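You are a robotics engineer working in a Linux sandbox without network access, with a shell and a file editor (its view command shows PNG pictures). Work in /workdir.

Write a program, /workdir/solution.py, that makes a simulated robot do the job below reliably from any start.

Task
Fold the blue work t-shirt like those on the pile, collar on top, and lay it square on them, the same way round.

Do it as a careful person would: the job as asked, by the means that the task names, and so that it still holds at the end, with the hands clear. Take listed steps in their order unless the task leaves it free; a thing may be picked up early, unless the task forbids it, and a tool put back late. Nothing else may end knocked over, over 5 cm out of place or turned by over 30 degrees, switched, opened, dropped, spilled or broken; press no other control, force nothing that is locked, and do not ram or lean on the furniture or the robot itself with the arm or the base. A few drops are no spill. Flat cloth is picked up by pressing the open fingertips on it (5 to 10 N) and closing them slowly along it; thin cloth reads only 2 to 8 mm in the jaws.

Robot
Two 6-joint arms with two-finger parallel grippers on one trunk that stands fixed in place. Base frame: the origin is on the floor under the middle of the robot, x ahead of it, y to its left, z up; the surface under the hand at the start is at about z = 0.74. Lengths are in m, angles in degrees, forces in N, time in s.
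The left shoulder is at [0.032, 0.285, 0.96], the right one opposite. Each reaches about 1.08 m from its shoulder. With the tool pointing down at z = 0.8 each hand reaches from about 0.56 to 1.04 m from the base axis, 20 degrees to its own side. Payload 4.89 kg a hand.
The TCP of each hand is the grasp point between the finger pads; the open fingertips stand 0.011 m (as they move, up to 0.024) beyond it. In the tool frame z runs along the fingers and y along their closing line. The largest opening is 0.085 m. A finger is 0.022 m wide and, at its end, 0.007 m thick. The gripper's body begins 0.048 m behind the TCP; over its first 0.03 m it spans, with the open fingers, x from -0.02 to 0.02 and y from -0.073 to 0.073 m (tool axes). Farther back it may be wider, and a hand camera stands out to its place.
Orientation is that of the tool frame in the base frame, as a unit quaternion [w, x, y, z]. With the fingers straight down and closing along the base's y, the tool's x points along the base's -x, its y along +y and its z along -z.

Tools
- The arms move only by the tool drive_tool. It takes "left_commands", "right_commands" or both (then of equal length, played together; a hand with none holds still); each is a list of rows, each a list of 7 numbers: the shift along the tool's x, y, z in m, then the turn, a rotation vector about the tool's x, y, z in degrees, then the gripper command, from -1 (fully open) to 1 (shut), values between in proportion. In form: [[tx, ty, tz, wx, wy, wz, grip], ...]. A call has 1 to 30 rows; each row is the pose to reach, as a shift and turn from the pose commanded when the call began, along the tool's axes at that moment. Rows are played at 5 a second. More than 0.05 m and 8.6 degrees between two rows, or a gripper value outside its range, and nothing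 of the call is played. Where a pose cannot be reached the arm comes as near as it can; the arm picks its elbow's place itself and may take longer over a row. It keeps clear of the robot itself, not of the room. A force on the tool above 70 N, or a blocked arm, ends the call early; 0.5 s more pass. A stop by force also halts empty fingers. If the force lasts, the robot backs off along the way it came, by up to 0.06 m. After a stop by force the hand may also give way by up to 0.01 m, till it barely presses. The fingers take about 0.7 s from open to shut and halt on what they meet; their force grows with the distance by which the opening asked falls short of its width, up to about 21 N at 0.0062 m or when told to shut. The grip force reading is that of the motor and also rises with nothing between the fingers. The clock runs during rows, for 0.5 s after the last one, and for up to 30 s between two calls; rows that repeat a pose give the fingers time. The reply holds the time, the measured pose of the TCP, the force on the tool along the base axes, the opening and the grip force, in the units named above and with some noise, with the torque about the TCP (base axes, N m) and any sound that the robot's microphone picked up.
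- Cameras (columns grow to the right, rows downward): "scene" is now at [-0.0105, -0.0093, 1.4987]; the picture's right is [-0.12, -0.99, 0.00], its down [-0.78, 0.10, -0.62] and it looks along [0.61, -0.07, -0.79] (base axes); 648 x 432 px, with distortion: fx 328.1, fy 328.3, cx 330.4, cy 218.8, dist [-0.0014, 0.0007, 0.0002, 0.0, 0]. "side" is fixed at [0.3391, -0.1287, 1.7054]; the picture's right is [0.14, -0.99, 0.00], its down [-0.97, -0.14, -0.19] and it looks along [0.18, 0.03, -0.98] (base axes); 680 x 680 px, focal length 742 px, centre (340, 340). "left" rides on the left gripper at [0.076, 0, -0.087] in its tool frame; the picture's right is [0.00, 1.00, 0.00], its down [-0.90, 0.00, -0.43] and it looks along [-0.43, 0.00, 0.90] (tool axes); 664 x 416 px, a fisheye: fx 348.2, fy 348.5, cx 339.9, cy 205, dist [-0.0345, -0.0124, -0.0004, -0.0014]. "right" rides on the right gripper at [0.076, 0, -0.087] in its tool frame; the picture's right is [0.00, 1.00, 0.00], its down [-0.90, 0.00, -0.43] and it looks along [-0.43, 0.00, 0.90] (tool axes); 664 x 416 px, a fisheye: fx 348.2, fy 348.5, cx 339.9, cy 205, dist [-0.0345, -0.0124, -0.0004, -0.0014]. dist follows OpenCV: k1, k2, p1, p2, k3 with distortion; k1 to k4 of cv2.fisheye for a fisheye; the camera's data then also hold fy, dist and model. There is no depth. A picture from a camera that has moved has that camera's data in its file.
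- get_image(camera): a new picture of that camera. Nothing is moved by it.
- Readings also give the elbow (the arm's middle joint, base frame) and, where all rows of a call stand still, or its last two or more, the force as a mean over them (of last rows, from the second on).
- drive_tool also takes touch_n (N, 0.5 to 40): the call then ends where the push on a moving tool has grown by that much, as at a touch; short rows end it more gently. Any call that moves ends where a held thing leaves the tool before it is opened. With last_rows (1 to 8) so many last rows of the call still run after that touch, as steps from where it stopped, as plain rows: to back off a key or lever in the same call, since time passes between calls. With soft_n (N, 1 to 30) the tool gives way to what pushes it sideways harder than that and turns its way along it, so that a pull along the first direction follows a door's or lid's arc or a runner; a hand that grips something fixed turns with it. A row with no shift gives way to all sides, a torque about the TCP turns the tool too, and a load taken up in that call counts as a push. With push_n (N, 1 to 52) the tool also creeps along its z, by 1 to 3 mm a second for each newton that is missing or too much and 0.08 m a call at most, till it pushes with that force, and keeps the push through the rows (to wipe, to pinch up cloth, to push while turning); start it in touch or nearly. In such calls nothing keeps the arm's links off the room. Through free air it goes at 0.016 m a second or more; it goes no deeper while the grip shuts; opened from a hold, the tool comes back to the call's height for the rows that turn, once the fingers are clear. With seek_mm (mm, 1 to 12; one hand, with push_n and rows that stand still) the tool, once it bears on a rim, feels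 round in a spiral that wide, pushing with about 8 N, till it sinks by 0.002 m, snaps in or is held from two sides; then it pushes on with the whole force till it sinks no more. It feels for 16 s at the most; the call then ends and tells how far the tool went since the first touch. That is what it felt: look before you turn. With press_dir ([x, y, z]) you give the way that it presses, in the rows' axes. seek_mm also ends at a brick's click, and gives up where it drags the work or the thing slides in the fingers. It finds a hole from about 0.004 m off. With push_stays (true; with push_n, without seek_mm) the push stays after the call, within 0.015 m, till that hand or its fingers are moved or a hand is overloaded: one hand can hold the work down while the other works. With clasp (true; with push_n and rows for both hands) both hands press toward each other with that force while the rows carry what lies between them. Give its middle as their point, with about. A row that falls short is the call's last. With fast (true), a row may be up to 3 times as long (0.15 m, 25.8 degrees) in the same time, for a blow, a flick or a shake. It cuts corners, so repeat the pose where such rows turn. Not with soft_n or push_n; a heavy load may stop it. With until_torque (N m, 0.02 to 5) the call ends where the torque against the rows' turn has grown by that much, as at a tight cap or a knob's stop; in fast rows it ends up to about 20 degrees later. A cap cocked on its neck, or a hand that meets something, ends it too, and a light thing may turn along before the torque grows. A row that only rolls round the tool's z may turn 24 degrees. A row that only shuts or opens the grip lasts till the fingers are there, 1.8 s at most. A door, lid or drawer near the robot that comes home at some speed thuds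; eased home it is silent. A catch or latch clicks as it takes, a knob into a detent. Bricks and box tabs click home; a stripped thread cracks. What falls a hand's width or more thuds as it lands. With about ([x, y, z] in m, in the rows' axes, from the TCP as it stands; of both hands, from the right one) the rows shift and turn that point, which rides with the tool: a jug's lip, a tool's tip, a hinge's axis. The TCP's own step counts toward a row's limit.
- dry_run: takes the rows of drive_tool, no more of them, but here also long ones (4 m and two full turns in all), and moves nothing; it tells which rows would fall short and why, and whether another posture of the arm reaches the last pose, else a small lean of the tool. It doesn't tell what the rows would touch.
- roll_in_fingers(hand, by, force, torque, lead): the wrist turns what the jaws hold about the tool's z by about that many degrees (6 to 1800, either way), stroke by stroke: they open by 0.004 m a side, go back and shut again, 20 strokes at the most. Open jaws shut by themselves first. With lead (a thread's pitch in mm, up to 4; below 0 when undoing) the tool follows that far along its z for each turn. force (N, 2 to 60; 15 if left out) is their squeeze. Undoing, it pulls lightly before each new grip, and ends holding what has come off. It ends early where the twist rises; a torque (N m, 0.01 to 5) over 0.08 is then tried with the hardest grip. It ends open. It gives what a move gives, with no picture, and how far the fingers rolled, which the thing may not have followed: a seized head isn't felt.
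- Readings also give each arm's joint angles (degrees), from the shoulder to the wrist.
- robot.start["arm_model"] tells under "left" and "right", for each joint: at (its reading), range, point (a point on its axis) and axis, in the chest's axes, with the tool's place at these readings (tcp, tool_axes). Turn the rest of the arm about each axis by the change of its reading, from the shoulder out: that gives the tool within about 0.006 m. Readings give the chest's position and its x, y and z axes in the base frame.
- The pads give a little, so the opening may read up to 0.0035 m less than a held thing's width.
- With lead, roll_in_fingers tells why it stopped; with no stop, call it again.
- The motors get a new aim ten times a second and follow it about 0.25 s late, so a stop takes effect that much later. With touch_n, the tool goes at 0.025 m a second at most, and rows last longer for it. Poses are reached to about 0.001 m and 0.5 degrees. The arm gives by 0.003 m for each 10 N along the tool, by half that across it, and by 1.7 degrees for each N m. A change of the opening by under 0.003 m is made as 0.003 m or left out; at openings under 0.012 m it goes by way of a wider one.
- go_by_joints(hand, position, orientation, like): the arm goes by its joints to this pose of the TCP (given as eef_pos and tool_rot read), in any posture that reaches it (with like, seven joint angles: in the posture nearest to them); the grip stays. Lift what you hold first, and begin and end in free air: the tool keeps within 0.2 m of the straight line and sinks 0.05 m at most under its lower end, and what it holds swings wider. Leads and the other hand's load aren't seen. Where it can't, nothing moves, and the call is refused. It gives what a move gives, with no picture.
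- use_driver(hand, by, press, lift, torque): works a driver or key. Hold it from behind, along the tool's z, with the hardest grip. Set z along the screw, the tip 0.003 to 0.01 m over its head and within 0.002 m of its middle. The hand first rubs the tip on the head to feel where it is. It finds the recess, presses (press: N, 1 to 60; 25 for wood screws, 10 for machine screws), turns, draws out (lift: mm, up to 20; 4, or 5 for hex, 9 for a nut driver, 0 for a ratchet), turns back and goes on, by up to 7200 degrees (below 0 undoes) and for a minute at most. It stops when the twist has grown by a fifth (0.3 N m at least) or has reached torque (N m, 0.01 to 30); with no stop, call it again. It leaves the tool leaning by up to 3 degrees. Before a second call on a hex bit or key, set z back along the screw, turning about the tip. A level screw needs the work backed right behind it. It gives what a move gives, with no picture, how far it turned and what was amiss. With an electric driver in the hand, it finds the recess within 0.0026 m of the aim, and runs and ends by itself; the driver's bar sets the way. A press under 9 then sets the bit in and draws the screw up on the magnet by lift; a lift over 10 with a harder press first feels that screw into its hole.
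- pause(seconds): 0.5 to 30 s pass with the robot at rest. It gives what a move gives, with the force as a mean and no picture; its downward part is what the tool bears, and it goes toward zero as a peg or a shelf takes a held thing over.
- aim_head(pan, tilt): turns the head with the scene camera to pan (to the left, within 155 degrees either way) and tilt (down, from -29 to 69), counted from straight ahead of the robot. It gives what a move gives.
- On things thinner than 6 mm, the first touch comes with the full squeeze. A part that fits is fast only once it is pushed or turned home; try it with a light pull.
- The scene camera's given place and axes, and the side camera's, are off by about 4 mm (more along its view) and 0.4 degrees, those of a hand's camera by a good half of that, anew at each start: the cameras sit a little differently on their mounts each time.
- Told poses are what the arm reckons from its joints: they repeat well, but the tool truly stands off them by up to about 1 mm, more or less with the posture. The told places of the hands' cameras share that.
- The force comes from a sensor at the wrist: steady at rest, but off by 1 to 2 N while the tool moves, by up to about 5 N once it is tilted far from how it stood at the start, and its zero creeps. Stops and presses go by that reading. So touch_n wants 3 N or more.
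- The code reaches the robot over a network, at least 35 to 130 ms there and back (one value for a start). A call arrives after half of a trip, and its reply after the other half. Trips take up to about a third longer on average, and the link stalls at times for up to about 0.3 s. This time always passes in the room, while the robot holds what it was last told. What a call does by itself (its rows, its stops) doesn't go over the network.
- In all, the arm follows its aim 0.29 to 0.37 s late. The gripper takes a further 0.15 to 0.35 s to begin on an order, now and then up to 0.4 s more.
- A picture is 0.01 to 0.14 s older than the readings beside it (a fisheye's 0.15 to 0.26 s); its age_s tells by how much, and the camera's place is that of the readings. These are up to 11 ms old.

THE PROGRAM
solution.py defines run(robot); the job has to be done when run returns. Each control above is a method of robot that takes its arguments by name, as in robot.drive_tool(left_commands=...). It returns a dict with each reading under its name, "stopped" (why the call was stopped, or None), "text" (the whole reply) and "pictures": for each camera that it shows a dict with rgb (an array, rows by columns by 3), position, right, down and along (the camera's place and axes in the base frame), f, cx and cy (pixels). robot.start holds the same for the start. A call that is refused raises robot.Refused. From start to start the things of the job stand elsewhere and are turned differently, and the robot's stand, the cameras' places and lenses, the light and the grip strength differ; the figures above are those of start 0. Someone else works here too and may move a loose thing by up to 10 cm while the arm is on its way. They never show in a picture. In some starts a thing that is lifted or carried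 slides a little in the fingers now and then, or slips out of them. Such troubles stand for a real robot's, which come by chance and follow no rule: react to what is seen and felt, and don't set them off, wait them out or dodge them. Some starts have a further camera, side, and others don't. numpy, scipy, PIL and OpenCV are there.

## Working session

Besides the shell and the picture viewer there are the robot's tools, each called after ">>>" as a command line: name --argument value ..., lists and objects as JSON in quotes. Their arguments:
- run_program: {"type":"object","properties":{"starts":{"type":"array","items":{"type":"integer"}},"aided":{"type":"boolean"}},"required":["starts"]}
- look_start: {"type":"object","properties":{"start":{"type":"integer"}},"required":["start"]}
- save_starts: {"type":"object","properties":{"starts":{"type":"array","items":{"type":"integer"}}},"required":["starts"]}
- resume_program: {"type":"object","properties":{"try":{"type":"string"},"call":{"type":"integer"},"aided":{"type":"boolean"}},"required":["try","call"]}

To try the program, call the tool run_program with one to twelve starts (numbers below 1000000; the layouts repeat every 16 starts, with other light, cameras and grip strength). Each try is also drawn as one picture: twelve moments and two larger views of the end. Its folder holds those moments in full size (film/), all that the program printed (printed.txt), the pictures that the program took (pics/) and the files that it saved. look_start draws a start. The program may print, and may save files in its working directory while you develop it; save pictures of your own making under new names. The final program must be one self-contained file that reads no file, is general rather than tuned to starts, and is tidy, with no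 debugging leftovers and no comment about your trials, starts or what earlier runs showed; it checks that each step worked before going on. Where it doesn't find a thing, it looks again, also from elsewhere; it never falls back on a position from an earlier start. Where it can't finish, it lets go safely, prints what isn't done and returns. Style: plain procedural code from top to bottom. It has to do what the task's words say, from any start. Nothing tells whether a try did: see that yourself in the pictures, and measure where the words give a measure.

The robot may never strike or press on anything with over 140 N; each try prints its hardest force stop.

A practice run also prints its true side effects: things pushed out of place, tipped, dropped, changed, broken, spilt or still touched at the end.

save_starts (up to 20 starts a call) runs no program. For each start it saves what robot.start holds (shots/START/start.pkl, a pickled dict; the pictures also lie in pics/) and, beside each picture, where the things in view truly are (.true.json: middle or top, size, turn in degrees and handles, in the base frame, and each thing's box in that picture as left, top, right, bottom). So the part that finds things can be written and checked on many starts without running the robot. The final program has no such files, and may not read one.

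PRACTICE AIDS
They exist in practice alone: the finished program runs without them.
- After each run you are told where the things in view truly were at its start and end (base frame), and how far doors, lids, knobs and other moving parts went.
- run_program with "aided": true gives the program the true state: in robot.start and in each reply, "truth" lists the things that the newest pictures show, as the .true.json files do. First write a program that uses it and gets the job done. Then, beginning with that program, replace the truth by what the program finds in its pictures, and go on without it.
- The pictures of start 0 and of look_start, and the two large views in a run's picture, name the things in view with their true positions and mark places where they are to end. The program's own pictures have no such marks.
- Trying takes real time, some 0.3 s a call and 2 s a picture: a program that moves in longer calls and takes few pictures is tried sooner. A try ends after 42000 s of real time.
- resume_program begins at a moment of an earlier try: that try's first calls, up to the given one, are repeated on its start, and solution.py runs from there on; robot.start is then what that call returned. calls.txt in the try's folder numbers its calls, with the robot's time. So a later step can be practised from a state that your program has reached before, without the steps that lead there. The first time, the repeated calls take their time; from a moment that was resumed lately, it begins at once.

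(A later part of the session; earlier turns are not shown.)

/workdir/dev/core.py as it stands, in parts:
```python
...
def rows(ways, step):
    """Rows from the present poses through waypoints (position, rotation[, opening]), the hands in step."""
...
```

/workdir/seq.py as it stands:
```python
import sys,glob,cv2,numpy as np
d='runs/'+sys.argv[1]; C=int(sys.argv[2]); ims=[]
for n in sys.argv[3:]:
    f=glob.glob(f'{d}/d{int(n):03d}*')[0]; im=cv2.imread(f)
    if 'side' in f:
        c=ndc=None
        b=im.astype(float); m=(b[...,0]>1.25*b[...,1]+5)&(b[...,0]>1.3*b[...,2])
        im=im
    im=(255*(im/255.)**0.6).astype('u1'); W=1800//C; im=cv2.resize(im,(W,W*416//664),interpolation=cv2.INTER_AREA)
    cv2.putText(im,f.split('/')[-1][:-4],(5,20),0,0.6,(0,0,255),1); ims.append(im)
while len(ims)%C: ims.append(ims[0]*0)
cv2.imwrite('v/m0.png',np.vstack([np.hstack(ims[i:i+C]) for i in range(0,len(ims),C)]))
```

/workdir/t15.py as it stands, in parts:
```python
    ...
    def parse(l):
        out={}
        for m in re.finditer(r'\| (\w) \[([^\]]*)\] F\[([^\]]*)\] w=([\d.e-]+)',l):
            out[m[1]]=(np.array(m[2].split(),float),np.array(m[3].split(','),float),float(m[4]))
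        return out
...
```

View /workdir/v/m0.png

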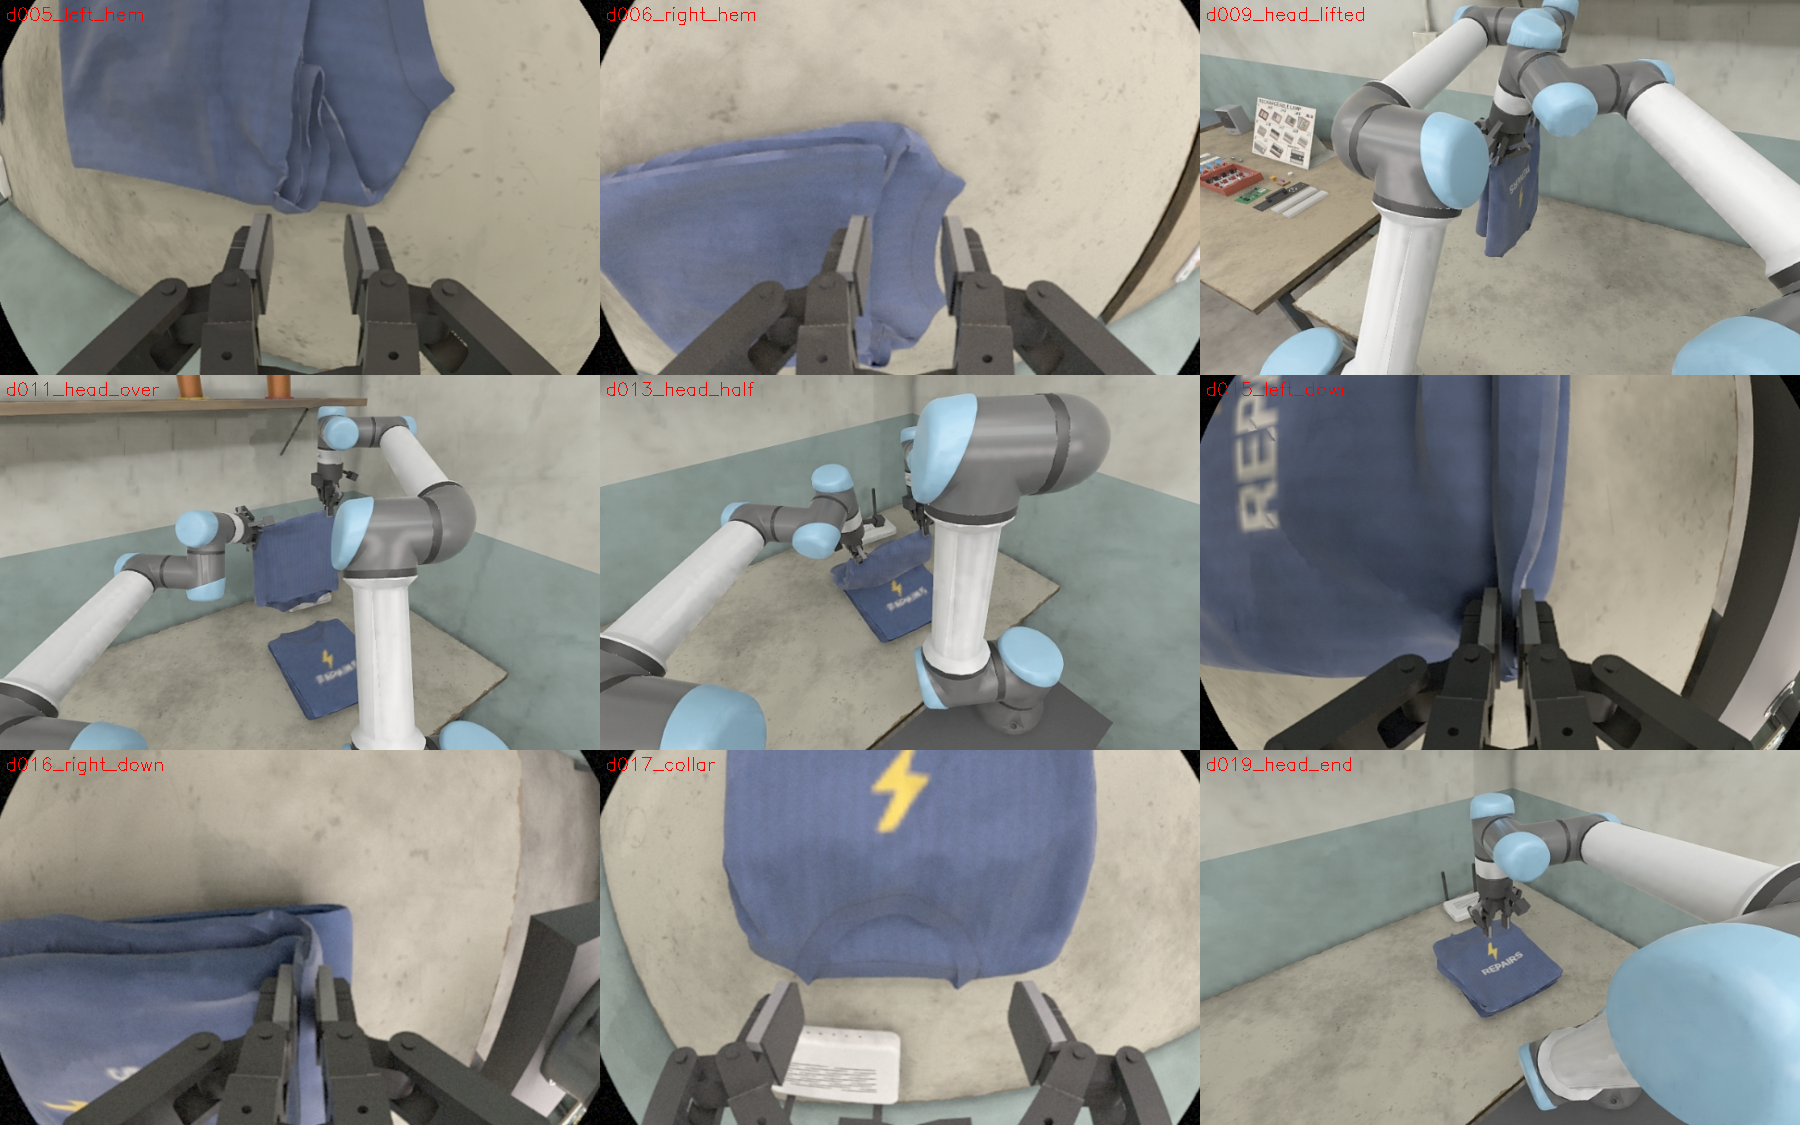

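```bash
cd /workdir && export OMP_NUM_THREADS=1 OPENBLAS_NUM_THREADS=1 && grep -E "truth (right|scene)|^t=|packet|strip \[" runs/018_start9/log.txt | cut -c1-200 | tail -22; cat ends.py; python3 ends.py 025 5; cp v/m0.png v/a.png; python3 seq.py 018_start9 3 7 10 11 12 8 6; python3 - <<'E'
import cv2,numpy as np
a=cv2.imread('v/a.png'); b=cv2.imread('v/m0.png'); print(a.shape,b.shape)
a=cv2.resize(a,(int(a.shape[1]*b.shape[0]/a.shape[0]),b.shape[0]))
cv2.imwrite('v/m0.png',np.hstack([a[:,:700],b]))
E
```

```text
t=242.1 n=5 real=14 | l [ 0.5   -0.206  0.767] F[-2.9, 0.8, 10.7] w=0.0326 | r [ 0.75  -0.209  0.767] F[-1.7, -0.7, 6.7] w=0.0323
t=244.4 n=5 real=49 | l [ 0.5   -0.19   0.768] F[-0.5, -0.9, 16.8] w=0.0044 | r [ 0.75  -0.194  0.768] F[-1.1, -1.4, 10.7] w=0.0068
t=252.1 n=30 real=128 | l [0.495 0.004 0.884] F[0.2, 0.5, -0.1] w=0.0027 | r [ 0.752 -0.     0.884] F[-1.0, 0.0, 0.0] w=0.0037
t=253.4 n=3 real=19 | l [0.494 0.04  0.798] F[0.8, 0.4, 1.2] w=0.0027 | r [0.753 0.031 0.8  ] F[-1.5, -0.3, 0.8] w=0.0037
   truth scene [[0.54, 0.097, 0.762], [0.66, 0.079, 0.753], [0.661, -0.069, 0.748], [0.472, -0.109, 0.75]] [0.609, 0.018, 0.794] 0.28 0.812
   truth scene [[0.54, 0.097, 0.762], [0.66, 0.079, 0.753], [0.661, -0.069, 0.748], [0.472, -0.109, 0.75]] [0.609, 0.018, 0.794] 0.28 0.812
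   truth right [[0.54, 0.097, 0.762], [0.66, 0.079, 0.753], [0.661, -0.069, 0.748], [0.472, -0.109, 0.75]] [0.609, 0.018, 0.794] 0.28 0.812
t=256.6 n=3 real=26 | l [0.494 0.08  0.786] F[1.1, -0.6, 0.5] w=0.0027 | r [0.749 0.076 0.787] F[-1.5, 0.0, -0.2] w=0.0037
t=259.7 n=8 real=31 | l [0.494 0.146 0.841] F[-0.6, 0.8, -0.1] w=0.0299 | r [0.744 0.138 0.84 ] F[-0.8, 0.8, 0.0] w=0.0303
t=262.5 n=10 real=2 | l [0.494 0.146 0.841] F[0.1, 0.4, 0.6] w=0.0299 | r [ 0.42  -0.399  1.048] F[0.0, 0.3, 0.2] w=0.0452
t=265.0 n=9 real=2 | l [ 0.622 -0.143  1.119] F[-0.4, 0.8, -0.2] w=0.0847 | r [ 0.42  -0.4    1.049] F[-0.4, 0.2, 0.1] w=0.0452
packet [0.615, -0.047, 89.435] [0.622, -0.052, 90.342] length 0.341 width 0.298
t=266.6 n=4 real=1 | l [ 0.622 -0.143  1.12 ] F[-0.2, 0.5, -0.1] w=0.0847 | r [ 0.445 -0.52   1.14 ] F[-0.3, 0.5, -0.1] w=0.0853
   truth right [[0.54, 0.115, 0.759], [0.657, 0.096, 0.746], [0.661, -0.052, 0.749], [0.471, -0.091, 0.751]] [0.614, 0.111, 0.748] 0.28 0.78
t=269.7 n=10 real=2 | l [ 0.622 -0.143  1.12 ] F[-0.2, 0.5, 0.1] w=0.0847 | r [ 0.564 -0.751  0.824] F[-0.3, 0.1, 0.5] w=0.0802
t=272.8 n=12 real=4 | l [ 0.622 -0.143  1.12 ] F[-0.2, 0.4, -0.2] w=0.0847 | r [ 0.605 -0.62   0.758] F[-0.6, -1.7, 0.5] w=0.0802
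t=274.4 n=5 real=1 | l [ 0.622 -0.143  1.119] F[-0.8, 0.7, -0.3] w=0.0847 | r [ 0.603 -0.66   0.912] F[-0.3, -0.2, -0.2] w=0.0802
t=276.9 n=9 real=2 | l [ 0.622 -0.143  1.12 ] F[-0.8, 0.2, 0.1] w=0.0847 | r [ 0.443 -0.456  1.14 ] F[0.1, -0.4, 0.2] w=0.0853
   truth right [[0.54, 0.115, 0.759], [0.657, 0.096, 0.746], [0.661, -0.052, 0.749], [0.471, -0.091, 0.751]] [0.614, 0.111, 0.748] 0.28 0.78
t=279.6 n=11 real=2 | l [0.554 0.012 0.979] F[0.3, -0.4, 0.9] w=0.0449 | r [ 0.615 -0.15   0.996] F[-0.2, -0.6, -0.4] w=0.0452
   truth scene [[0.54, 0.115, 0.759], [0.657, 0.096, 0.746], [0.661, -0.052, 0.749], [0.471, -0.091, 0.751]] [0.614, 0.111, 0.748] 0.28 0.78
t=283.5 n=9 real=2 | l [0.422 0.62  1.05 ] F[-0.5, 0.1, 0.3] w=0.0449 | r [ 0.42  -0.399  1.05 ] F[-0.3, 0.1, 0.1] w=0.0452
# rectified views of the finished pile in the true pile frame
import sys,glob,pickle,numpy as np,cv2
import solution as s
run=sys.argv[1]; ims=[]
for k in sys.argv[2:]:
    ds=[pickle.load(open(g,'rb')) for g in sorted(glob.glob(f'runs/{run}_start{k}/p*right.pkl'))[-2:]]
    c,y=ds[-1]['piletruth'][0]; fit=[c[0],c[1],y]
    ds.sort(key=lambda d:-d['pos'][2]); col=[]
    for d,z,al in ((ds[1],0.783,np.arange(0.23,0.03,-0.001)),(ds[0],0.80,np.arange(0.03,-0.23,-0.001))):
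        pic=dict(d['pic']); pic['rgb']=cv2.imdecode(pic['rgb'],1)
        P=np.stack(np.meshgrid(np.arange(0.2,-0.2,-0.001),al),-1)
        u,v,ok=s.project(pic,s.level(s.placed(P,fit),z))
        col.append(cv2.remap(pic['rgb'][...,::-1].copy(),u.astype('f4'),v.astype('f4'),cv2.INTER_CUBIC))
    im=(255*(np.vstack(col)/255.)**0.6).astype('u1')[:460]
    for w,l,colr in ((143,186,(0,0,255)),):
        for x in range(200-w,200+w,6): im[230-l,x]=im[230+l,x]=colr
        for r in range(230-l,230+l,6): im[r,200-w]=im[r,200+w]=colr
    for a in range(-220,230,10): cv2.line(im,(0,230-a),(12 if a%50 else 25,230-a),(0,0,0),1)
    cv2.putText(im,k,(30,18),0,0.6,(0,0,255),1); ims.append(im)
C=min(4,len(ims))
while len(ims)%C: ims.append(ims[0]*0)
out=np.vstack([np.hstack(ims[i:i+C]) for i in range(0,len(ims),C)])
f=min(1900/out.shape[1],2)
cv2.imwrite('v/m0.png',cv2.resize(out,None,fx=f,fy=f,interpolation=cv2.INTER_CUBIC))
(920, 800, 3) (750, 1800, 3)
```

View /workdir/v/m0.png

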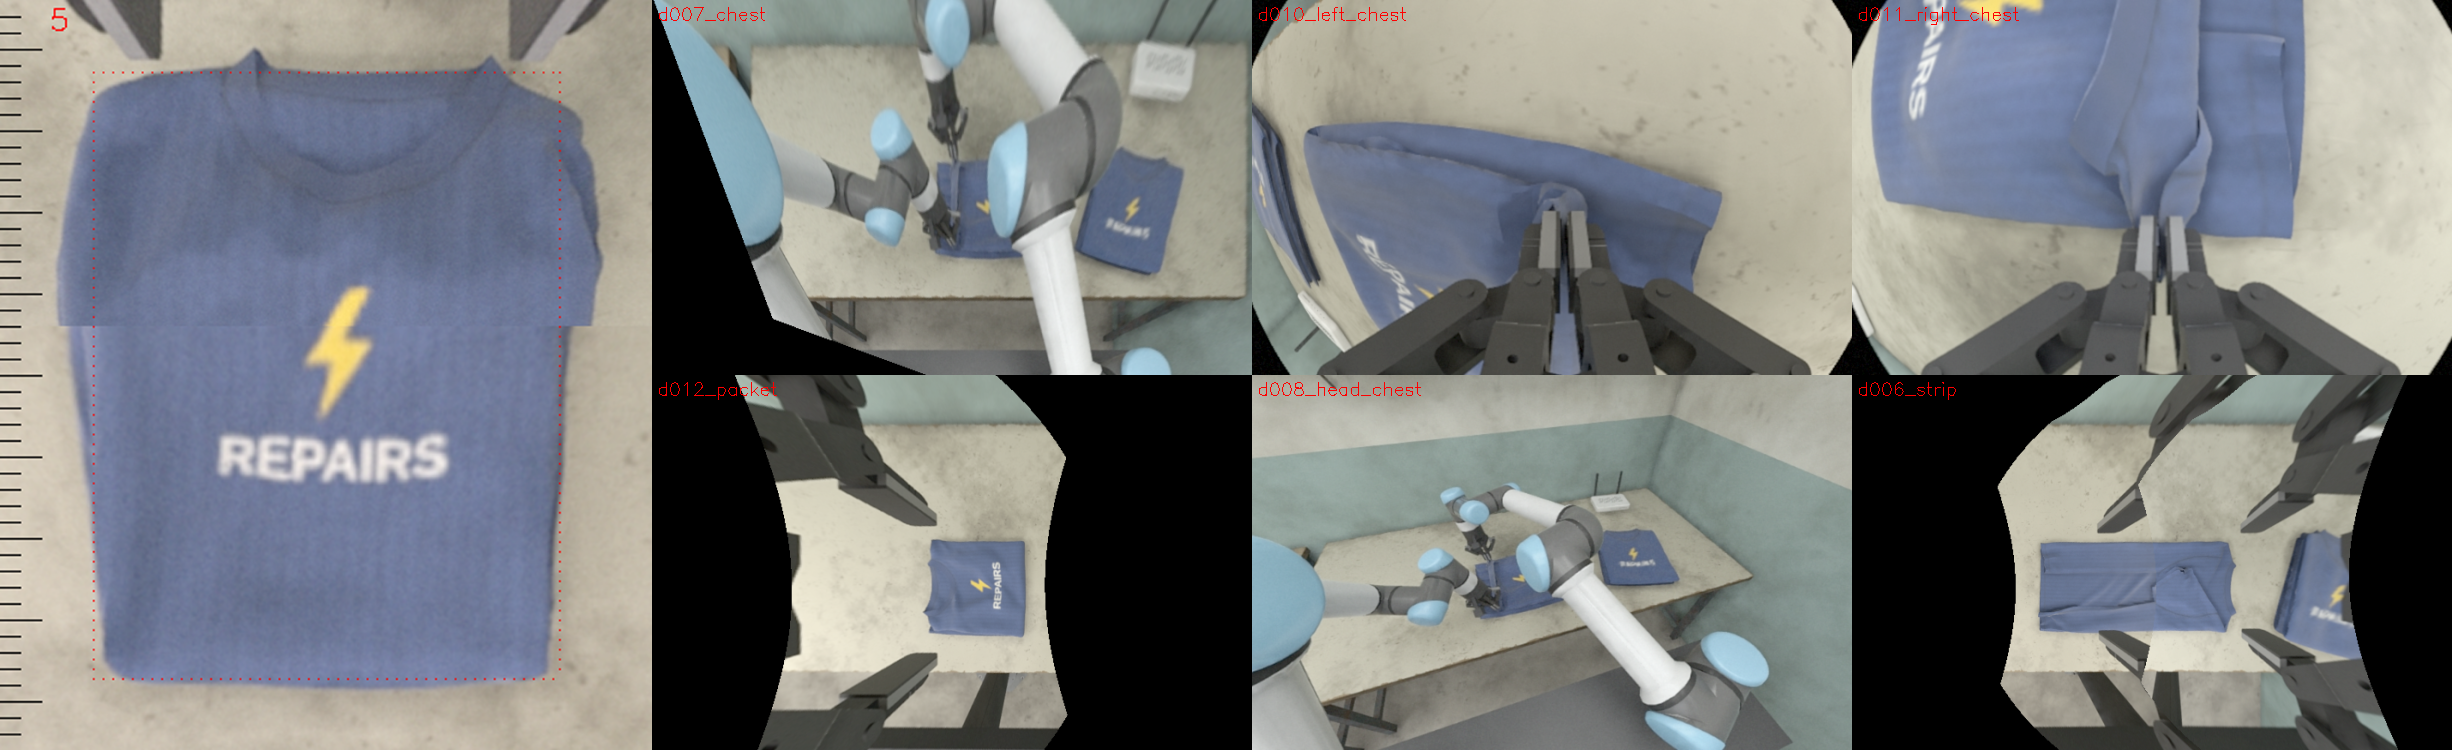

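```bash
cd /workdir && cat > st.py <<'E'
import sys,glob,cv2,numpy as np
run=sys.argv[1]; hand=sys.argv[2]; rows=[]
for k in sys.argv[3:]:
    fs=sorted(f for f in glob.glob(f'runs/{run}_start{k}/d*_{hand}_*.png') if f.split('_')[-1][:-4] in ('down','swept','stroke'))[:6]
    ims=[]
    for f in fs:
        im=cv2.imread(f)[(0 if hand=='left' else 100):(316 if hand=='left' else 416),100:600]
        im=cv2.resize((255*(im/255.)**0.6).astype('u1'),(380,240),interpolation=cv2.INTER_AREA); cv2.putText(im,k+' '+f.split('/')[-1][:-4],(5,16),0,0.5,(0,0,255),1); ims.append(im)
    rows.append(ims)
n=max(map(len,rows))
cv2.imwrite('v/m0.png',np.vstack([np.hstack(r+[r[0]*0]*(n-len(r))) for r in rows]))
E
python3 st.py 031 left 49 52 53 57 60 63
```

```text
(no output)
```

View /workdir/v/m0.png

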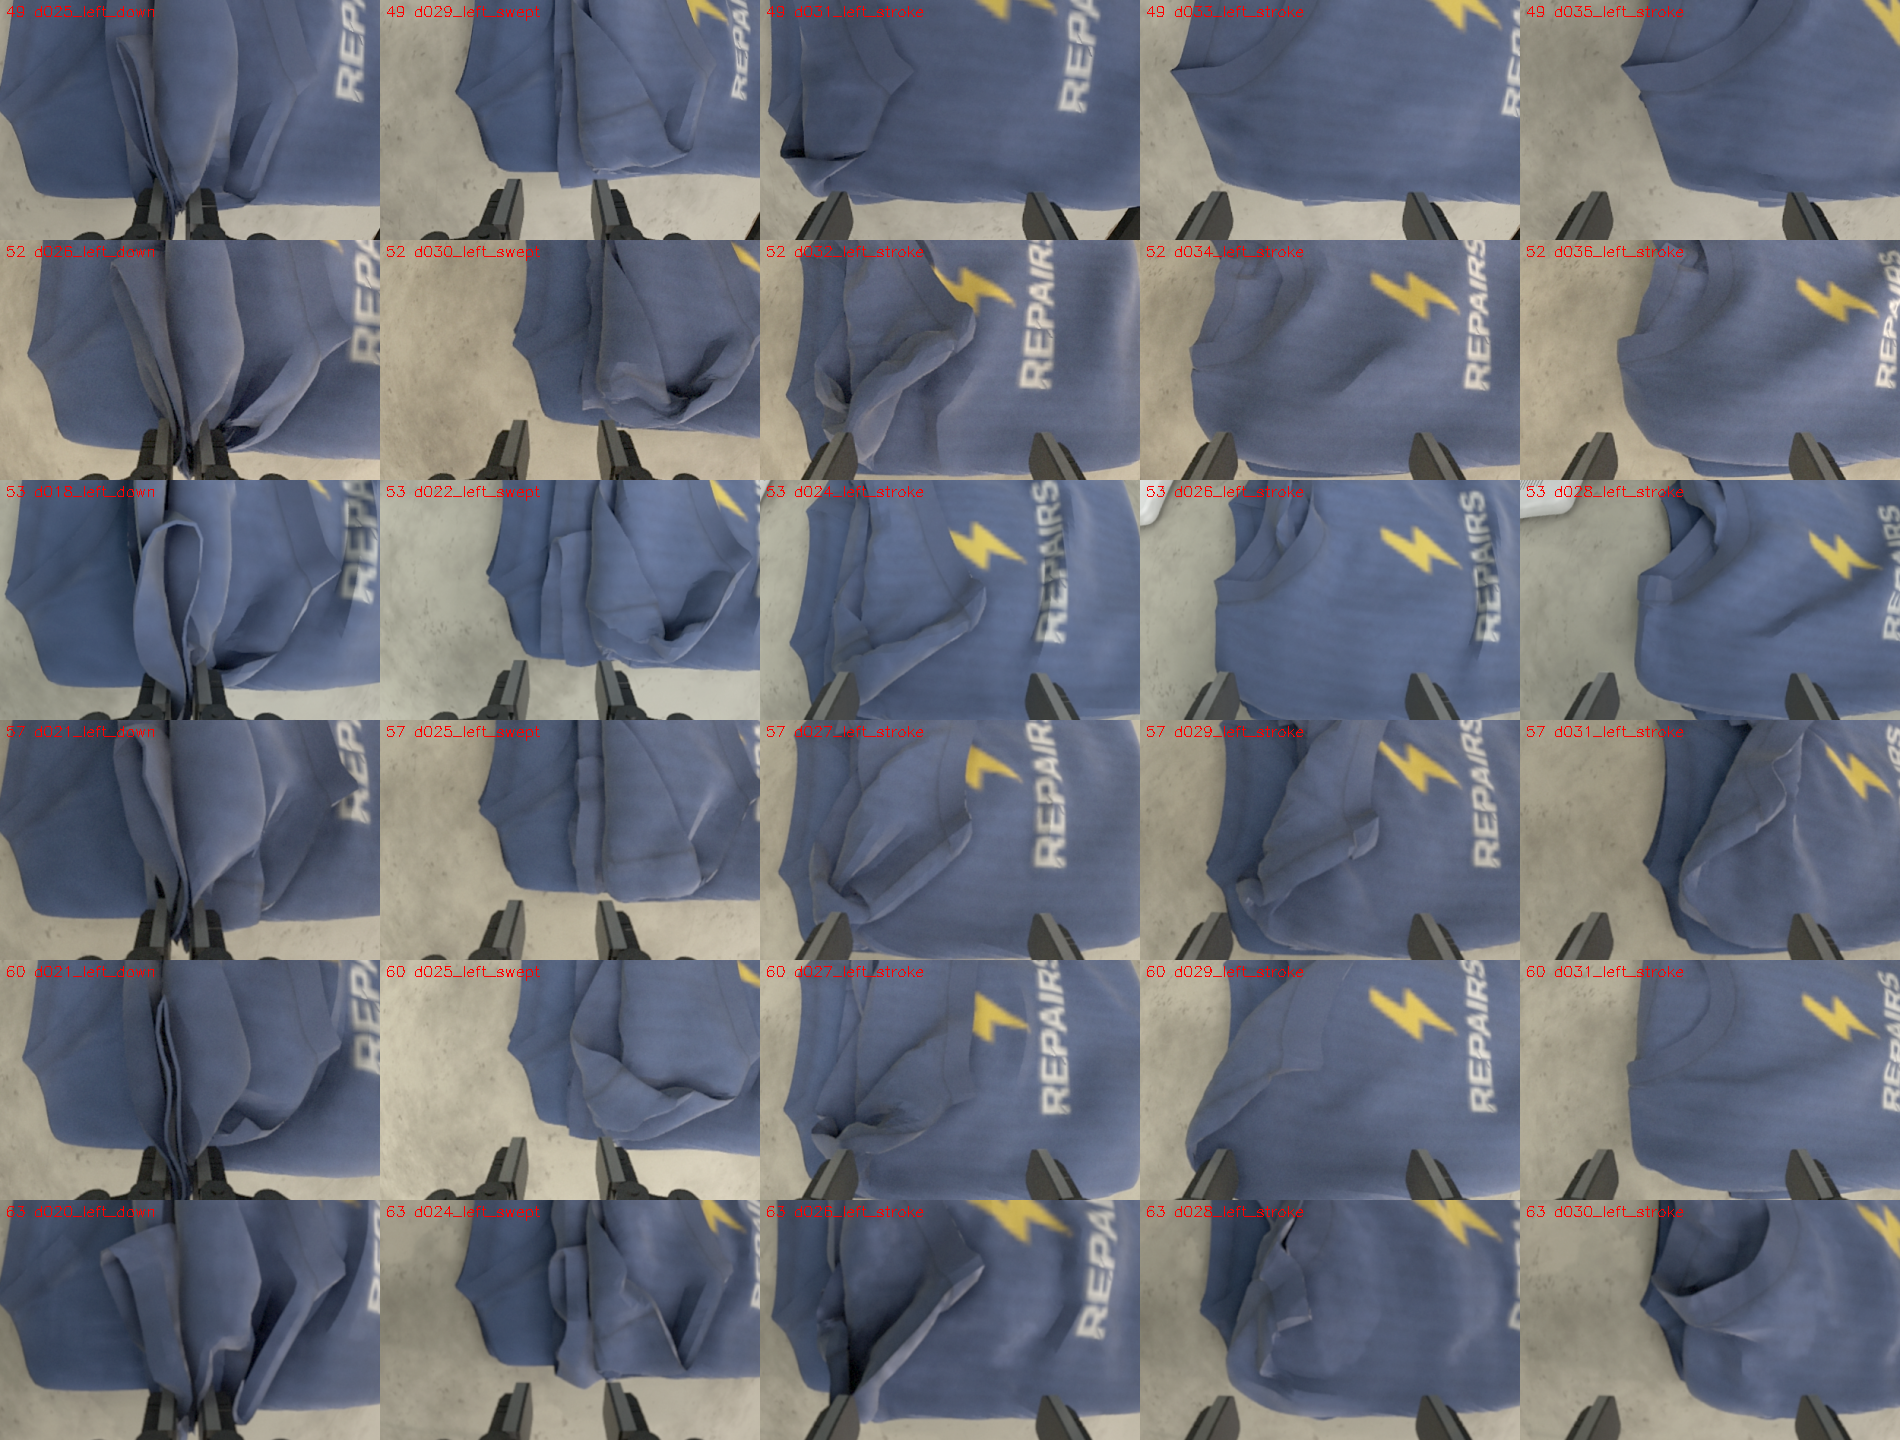

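```bash
cd /workdir && python3 - <<'E'
import ast
src=open('runs/025_start5/solution.py').read(); t=ast.parse(src)
for n in t.body:
    if isinstance(n,ast.FunctionDef) and n.name in ('hem_stations','fold_hem','take_fold','draping','lay_on_pile','pile_in_reach','settings'): print(ast.get_source_segment(src,n)); print()
E
grep -E "^(strip \[|halves|shoulders|target|last|fold|packet|sweep)" runs/025_start5/log.txt | cut -c1-200
```

```text
def hem_stations(fit, length, pull, starts):
    """The way of the hands that hold the hem: up, on by the pull, and over till they hover short of the shoulders."""
    way, start = -heading(fit[2]), (starts["left"] + starts["right"]) / 2
    part = length / 2 - 0.06
    path = [(0.0, 0.03)] + [(0.08 - on, 0.2) for on in np.linspace(min(pull, 0.08), pull, int(pull / 0.1) + 1)]
    path += [(part * (1 + along) - pull, up * part) for along, up in ((-0.3, 0.88), (0.2, 0.85), (0.5, 0.58), (0.7, 0.3))]
    return [({h: at(starts[h] + unit(starts[h] - start) * S["pull"] / 2 + way * along, TABLE + up) for h in HANDS},
             {h: down(fit[2] + 90) for h in HANDS}, way) for along, up in path]

def fold_hem(fit, length, sides):
    """Lay the hem over the sleeves, so far short of the shoulders that the shirt gets as long as those on the pile; returns its fit."""
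    way = -heading(fit[2])
    ways, yaws = {h: way for h in HANDS}, {h: fit[2] + 90 for h in HANDS}
    pull = max(fit[1] - max(left_end(S["pile"]) + 0.45, 0.45), 0.0)
    targets = {h: (placed([side - OUT[h] * S["hem side"], length], fit), way, 0) for h, side in zip(HANDS, sides)}
    if not any(take_hold(targets, leeway, S["hem width"], S["hem inset"], ways, 0.0, yaws) for leeway in (0, 30)):
        raise Trouble("the hem could not be taken")
    starts = in_hand()[0]
    span, held = np.linalg.norm(starts["left"] - starts["right"]), S["hem inset"] + S["hem width"] / 2
    note("hem pull", pull, *[f"{h} {pose(h)[1][:, 2].round(2)} {yaw_of(pose(h)[1]):.0f}" for h in HANDS])  #dbg
    carry(hem_stations(fit, length, pull, starts), 0.04)
    top = find_shoulders(np.array([*(fit[:2] - way * pull), fit[2]]), span) + way * top_edge(span / 2)
    fit = np.array([*top, fit[2]])
    carry([({h: at(placed([OUT[h] * (span + S["pull"]) / 2, S["short"] + held + back], fit), TABLE + up) for h in HANDS},
            {h: down(yaws[h]) for h in HANDS}, way, S["hem tip"]) for back, up in ((0.015, 0.05), (0.0, 0.022))], 0.025)
    set_free(way, 0.03, held + 0.015, 0.004)
    watch_hands("hem")  #dbg
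    return fit

def take_fold(fit):
    """Pinch the fold of the packet near both its ends."""
    way = -heading(fit[2])
    targets = {h: (placed([OUT[h] * (S["width"] / 2 - S["fold side"]), FOLDED_LENGTH], fit), way, 0) for h in HANDS}
    if not take_hold(targets, 0, S["fold width"], S["fold inset"], {h: way for h in HANDS}, 0.002, {h: fit[2] + 90 for h in HANDS}):
        raise Trouble("the fold could not be taken")
    watch_hands("fold")

def draping(pile, span, turns):
    """Stations that let the hanging packet down over the far edge of the pile and trail it to the near one."""
    path = [(0.2, 0.4), (0.2, 0.33), (0.14, 0.27), (0.0, 0.16), (-0.1, 0.07), (S["jaws"], S["last up"])]
    return [hanging_at(placed([0, along], pile), PILE_TOP + up, pile[2], span + S["pull"], turns, PILE_TOP) for along, up in path]

def pile_in_reach(pile):
    """The nearest place to the left at which both hands can lay the shirt on the pile without leaning far."""
    turns = {h: down(90) for h in HANDS}
    start = carrying(*hanging_at(np.array([0.55, -0.2]), TABLE + 0.3, -20, 0.23, turns))
    for shift in [0.0, *np.arange(0.04, 0.7, 0.03)]:
        for turn in sorted({0.0, *np.clip(np.array([5, 14, 22]) - pile[2], 0, 120 * shift)}):
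            trial = pile + [-0.12 * shift * (pile[2] > 0), max(shift - 0.02, 0), turn]
            end = carrying(*hanging_at(placed([0, COLLAR_END], trial), PILE_TOP + 0.01, trial[2], 0.24, turns, PILE_TOP), start)
            if end and end["left"][1][2, 2] < -np.cos(np.radians(S["lean"])) and route(start, draping(trial + [0, 0, 3 * (shift > 0)], 0.225, turns)):
                return pile + [0, shift, turn]
    raise Trouble("the pile is out of reach")

def lay_on_pile(angle):
    """Lift the packet by its fold, which lies at this bearing from its collar, and let it down on the pile with its other face up."""
    way, hang = -heading(angle), 0.34
    starts, turns = in_hand()
    start, span = (starts["left"] + starts["right"]) / 2, np.linalg.norm(starts["left"] - starts["right"])
    turns = {h: down(90) for h in HANDS}
    ways = draping(S["pile"], span, turns)
    goal, turn = np.mean(list(ways[0][0].values()), 0)[:2], wrap(S["pile"][2] - angle)
    note("last grip", start, span, hang)  #dbg
    rise = [hanging_at(start + way * d * hang, TABLE + up, angle, span + S["pull"], turns) for d, up in ((0.0, 0.03), (0.25, 0.65 * hang), (0.5, hang + 0.1))]
    start = start + way * 0.5 * hang
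    carry(rise, 0.04, 2)
    watch("lifted", at(start, 0.95))  #dbg
    carry([hanging_at(start + (goal - start) * s, TABLE + hang + 0.1, angle + turn * s, span + S["pull"], turns) for s in np.arange(1, 7) / 7] + ways[:1], 0.04, 3)
    watch("over", at(goal, 0.95))  #dbg
    S["stacked"] = True
    carry(ways[1:4], 0.025)
    watch("half", at(S["pile"], 0.8))  #dbg
    carry(ways[4:], 0.025)
    watch_hands("down")  #dbg
    set_free(-heading(S["pile"][2]), 0.035, S["last sweep"], S["last sink"], PILE_TOP)

def settings():  #dbg
    S.update(lays=0, until=330, first="right", taut=4.0, drag=0.14, drop=0.1, width=0.276, length=0.37, pull=0.008, lean=45, deep=0.066, over=0.008, jaws=-0.15, short=0.07, press=3.0, neck=0.025)  #dbg
    S.update({"near width": 0.03, "near inset": 0.02, "near arc": 0.6, "near tip": 30, "near sweep": 0.04,  #dbg
              "hem side": 0.028, "fold side": 0.028, "fold width": 0.05, "fold inset": 0.012, "hem width": 0.042, "hem inset": 0.021, "hem tip": 20, "hem sweep": 0.04,  #dbg
              "last width": 0.084, "last side": 0.116, "last raised": 0.003, "last tip": 10, "last up": 0.022, "last sweep": 0.045, "last sink": 0.0, "last short": 0.004,  #dbg
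              "far tol": 0.025, "strip tol": 0.025, "packet tol": 0.03, "jut tol": 0.03,  #dbg
              "last yaw": {"left": 90, "right": 90}})

strip [0.632, 0.454, -90.305] length 0.679 width 0.281
halves [0.135, 0.139, 0.14, 0.142, 0.144]
target left [0.741, -0.225] [0.005, 1.0] 0 -> [0.741, -0.222] [0.005, 1.0]
target right [0.517, -0.224] [0.005, 1.0] 0 -> [0.517, -0.23] [0.005, 1.0]
shoulders [0.748, 0.438] [0.519, 0.434] guess [0.632, 0.431]
sweep 0.057 left [-0.   -0.34 -0.94] [-0.   -0.34 -0.94] right [-0. -0. -1.] [ 0.17  0.17 -0.97]
target left [0.741, 0.082] [0.005, 1.0] 0 -> [0.741, 0.107] [0.005, 1.0]
target right [0.521, 0.083] [0.005, 1.0] 0 -> [0.521, 0.105] [0.005, 1.0]
last grip [0.633, 0.14] 0.218 0.34
sweep 0.045 left [-0.17  0.02 -0.98] [-0.17  0.02 -0.98] right [-0.17  0.02 -0.98] [-0.17  0.02 -0.98]
```

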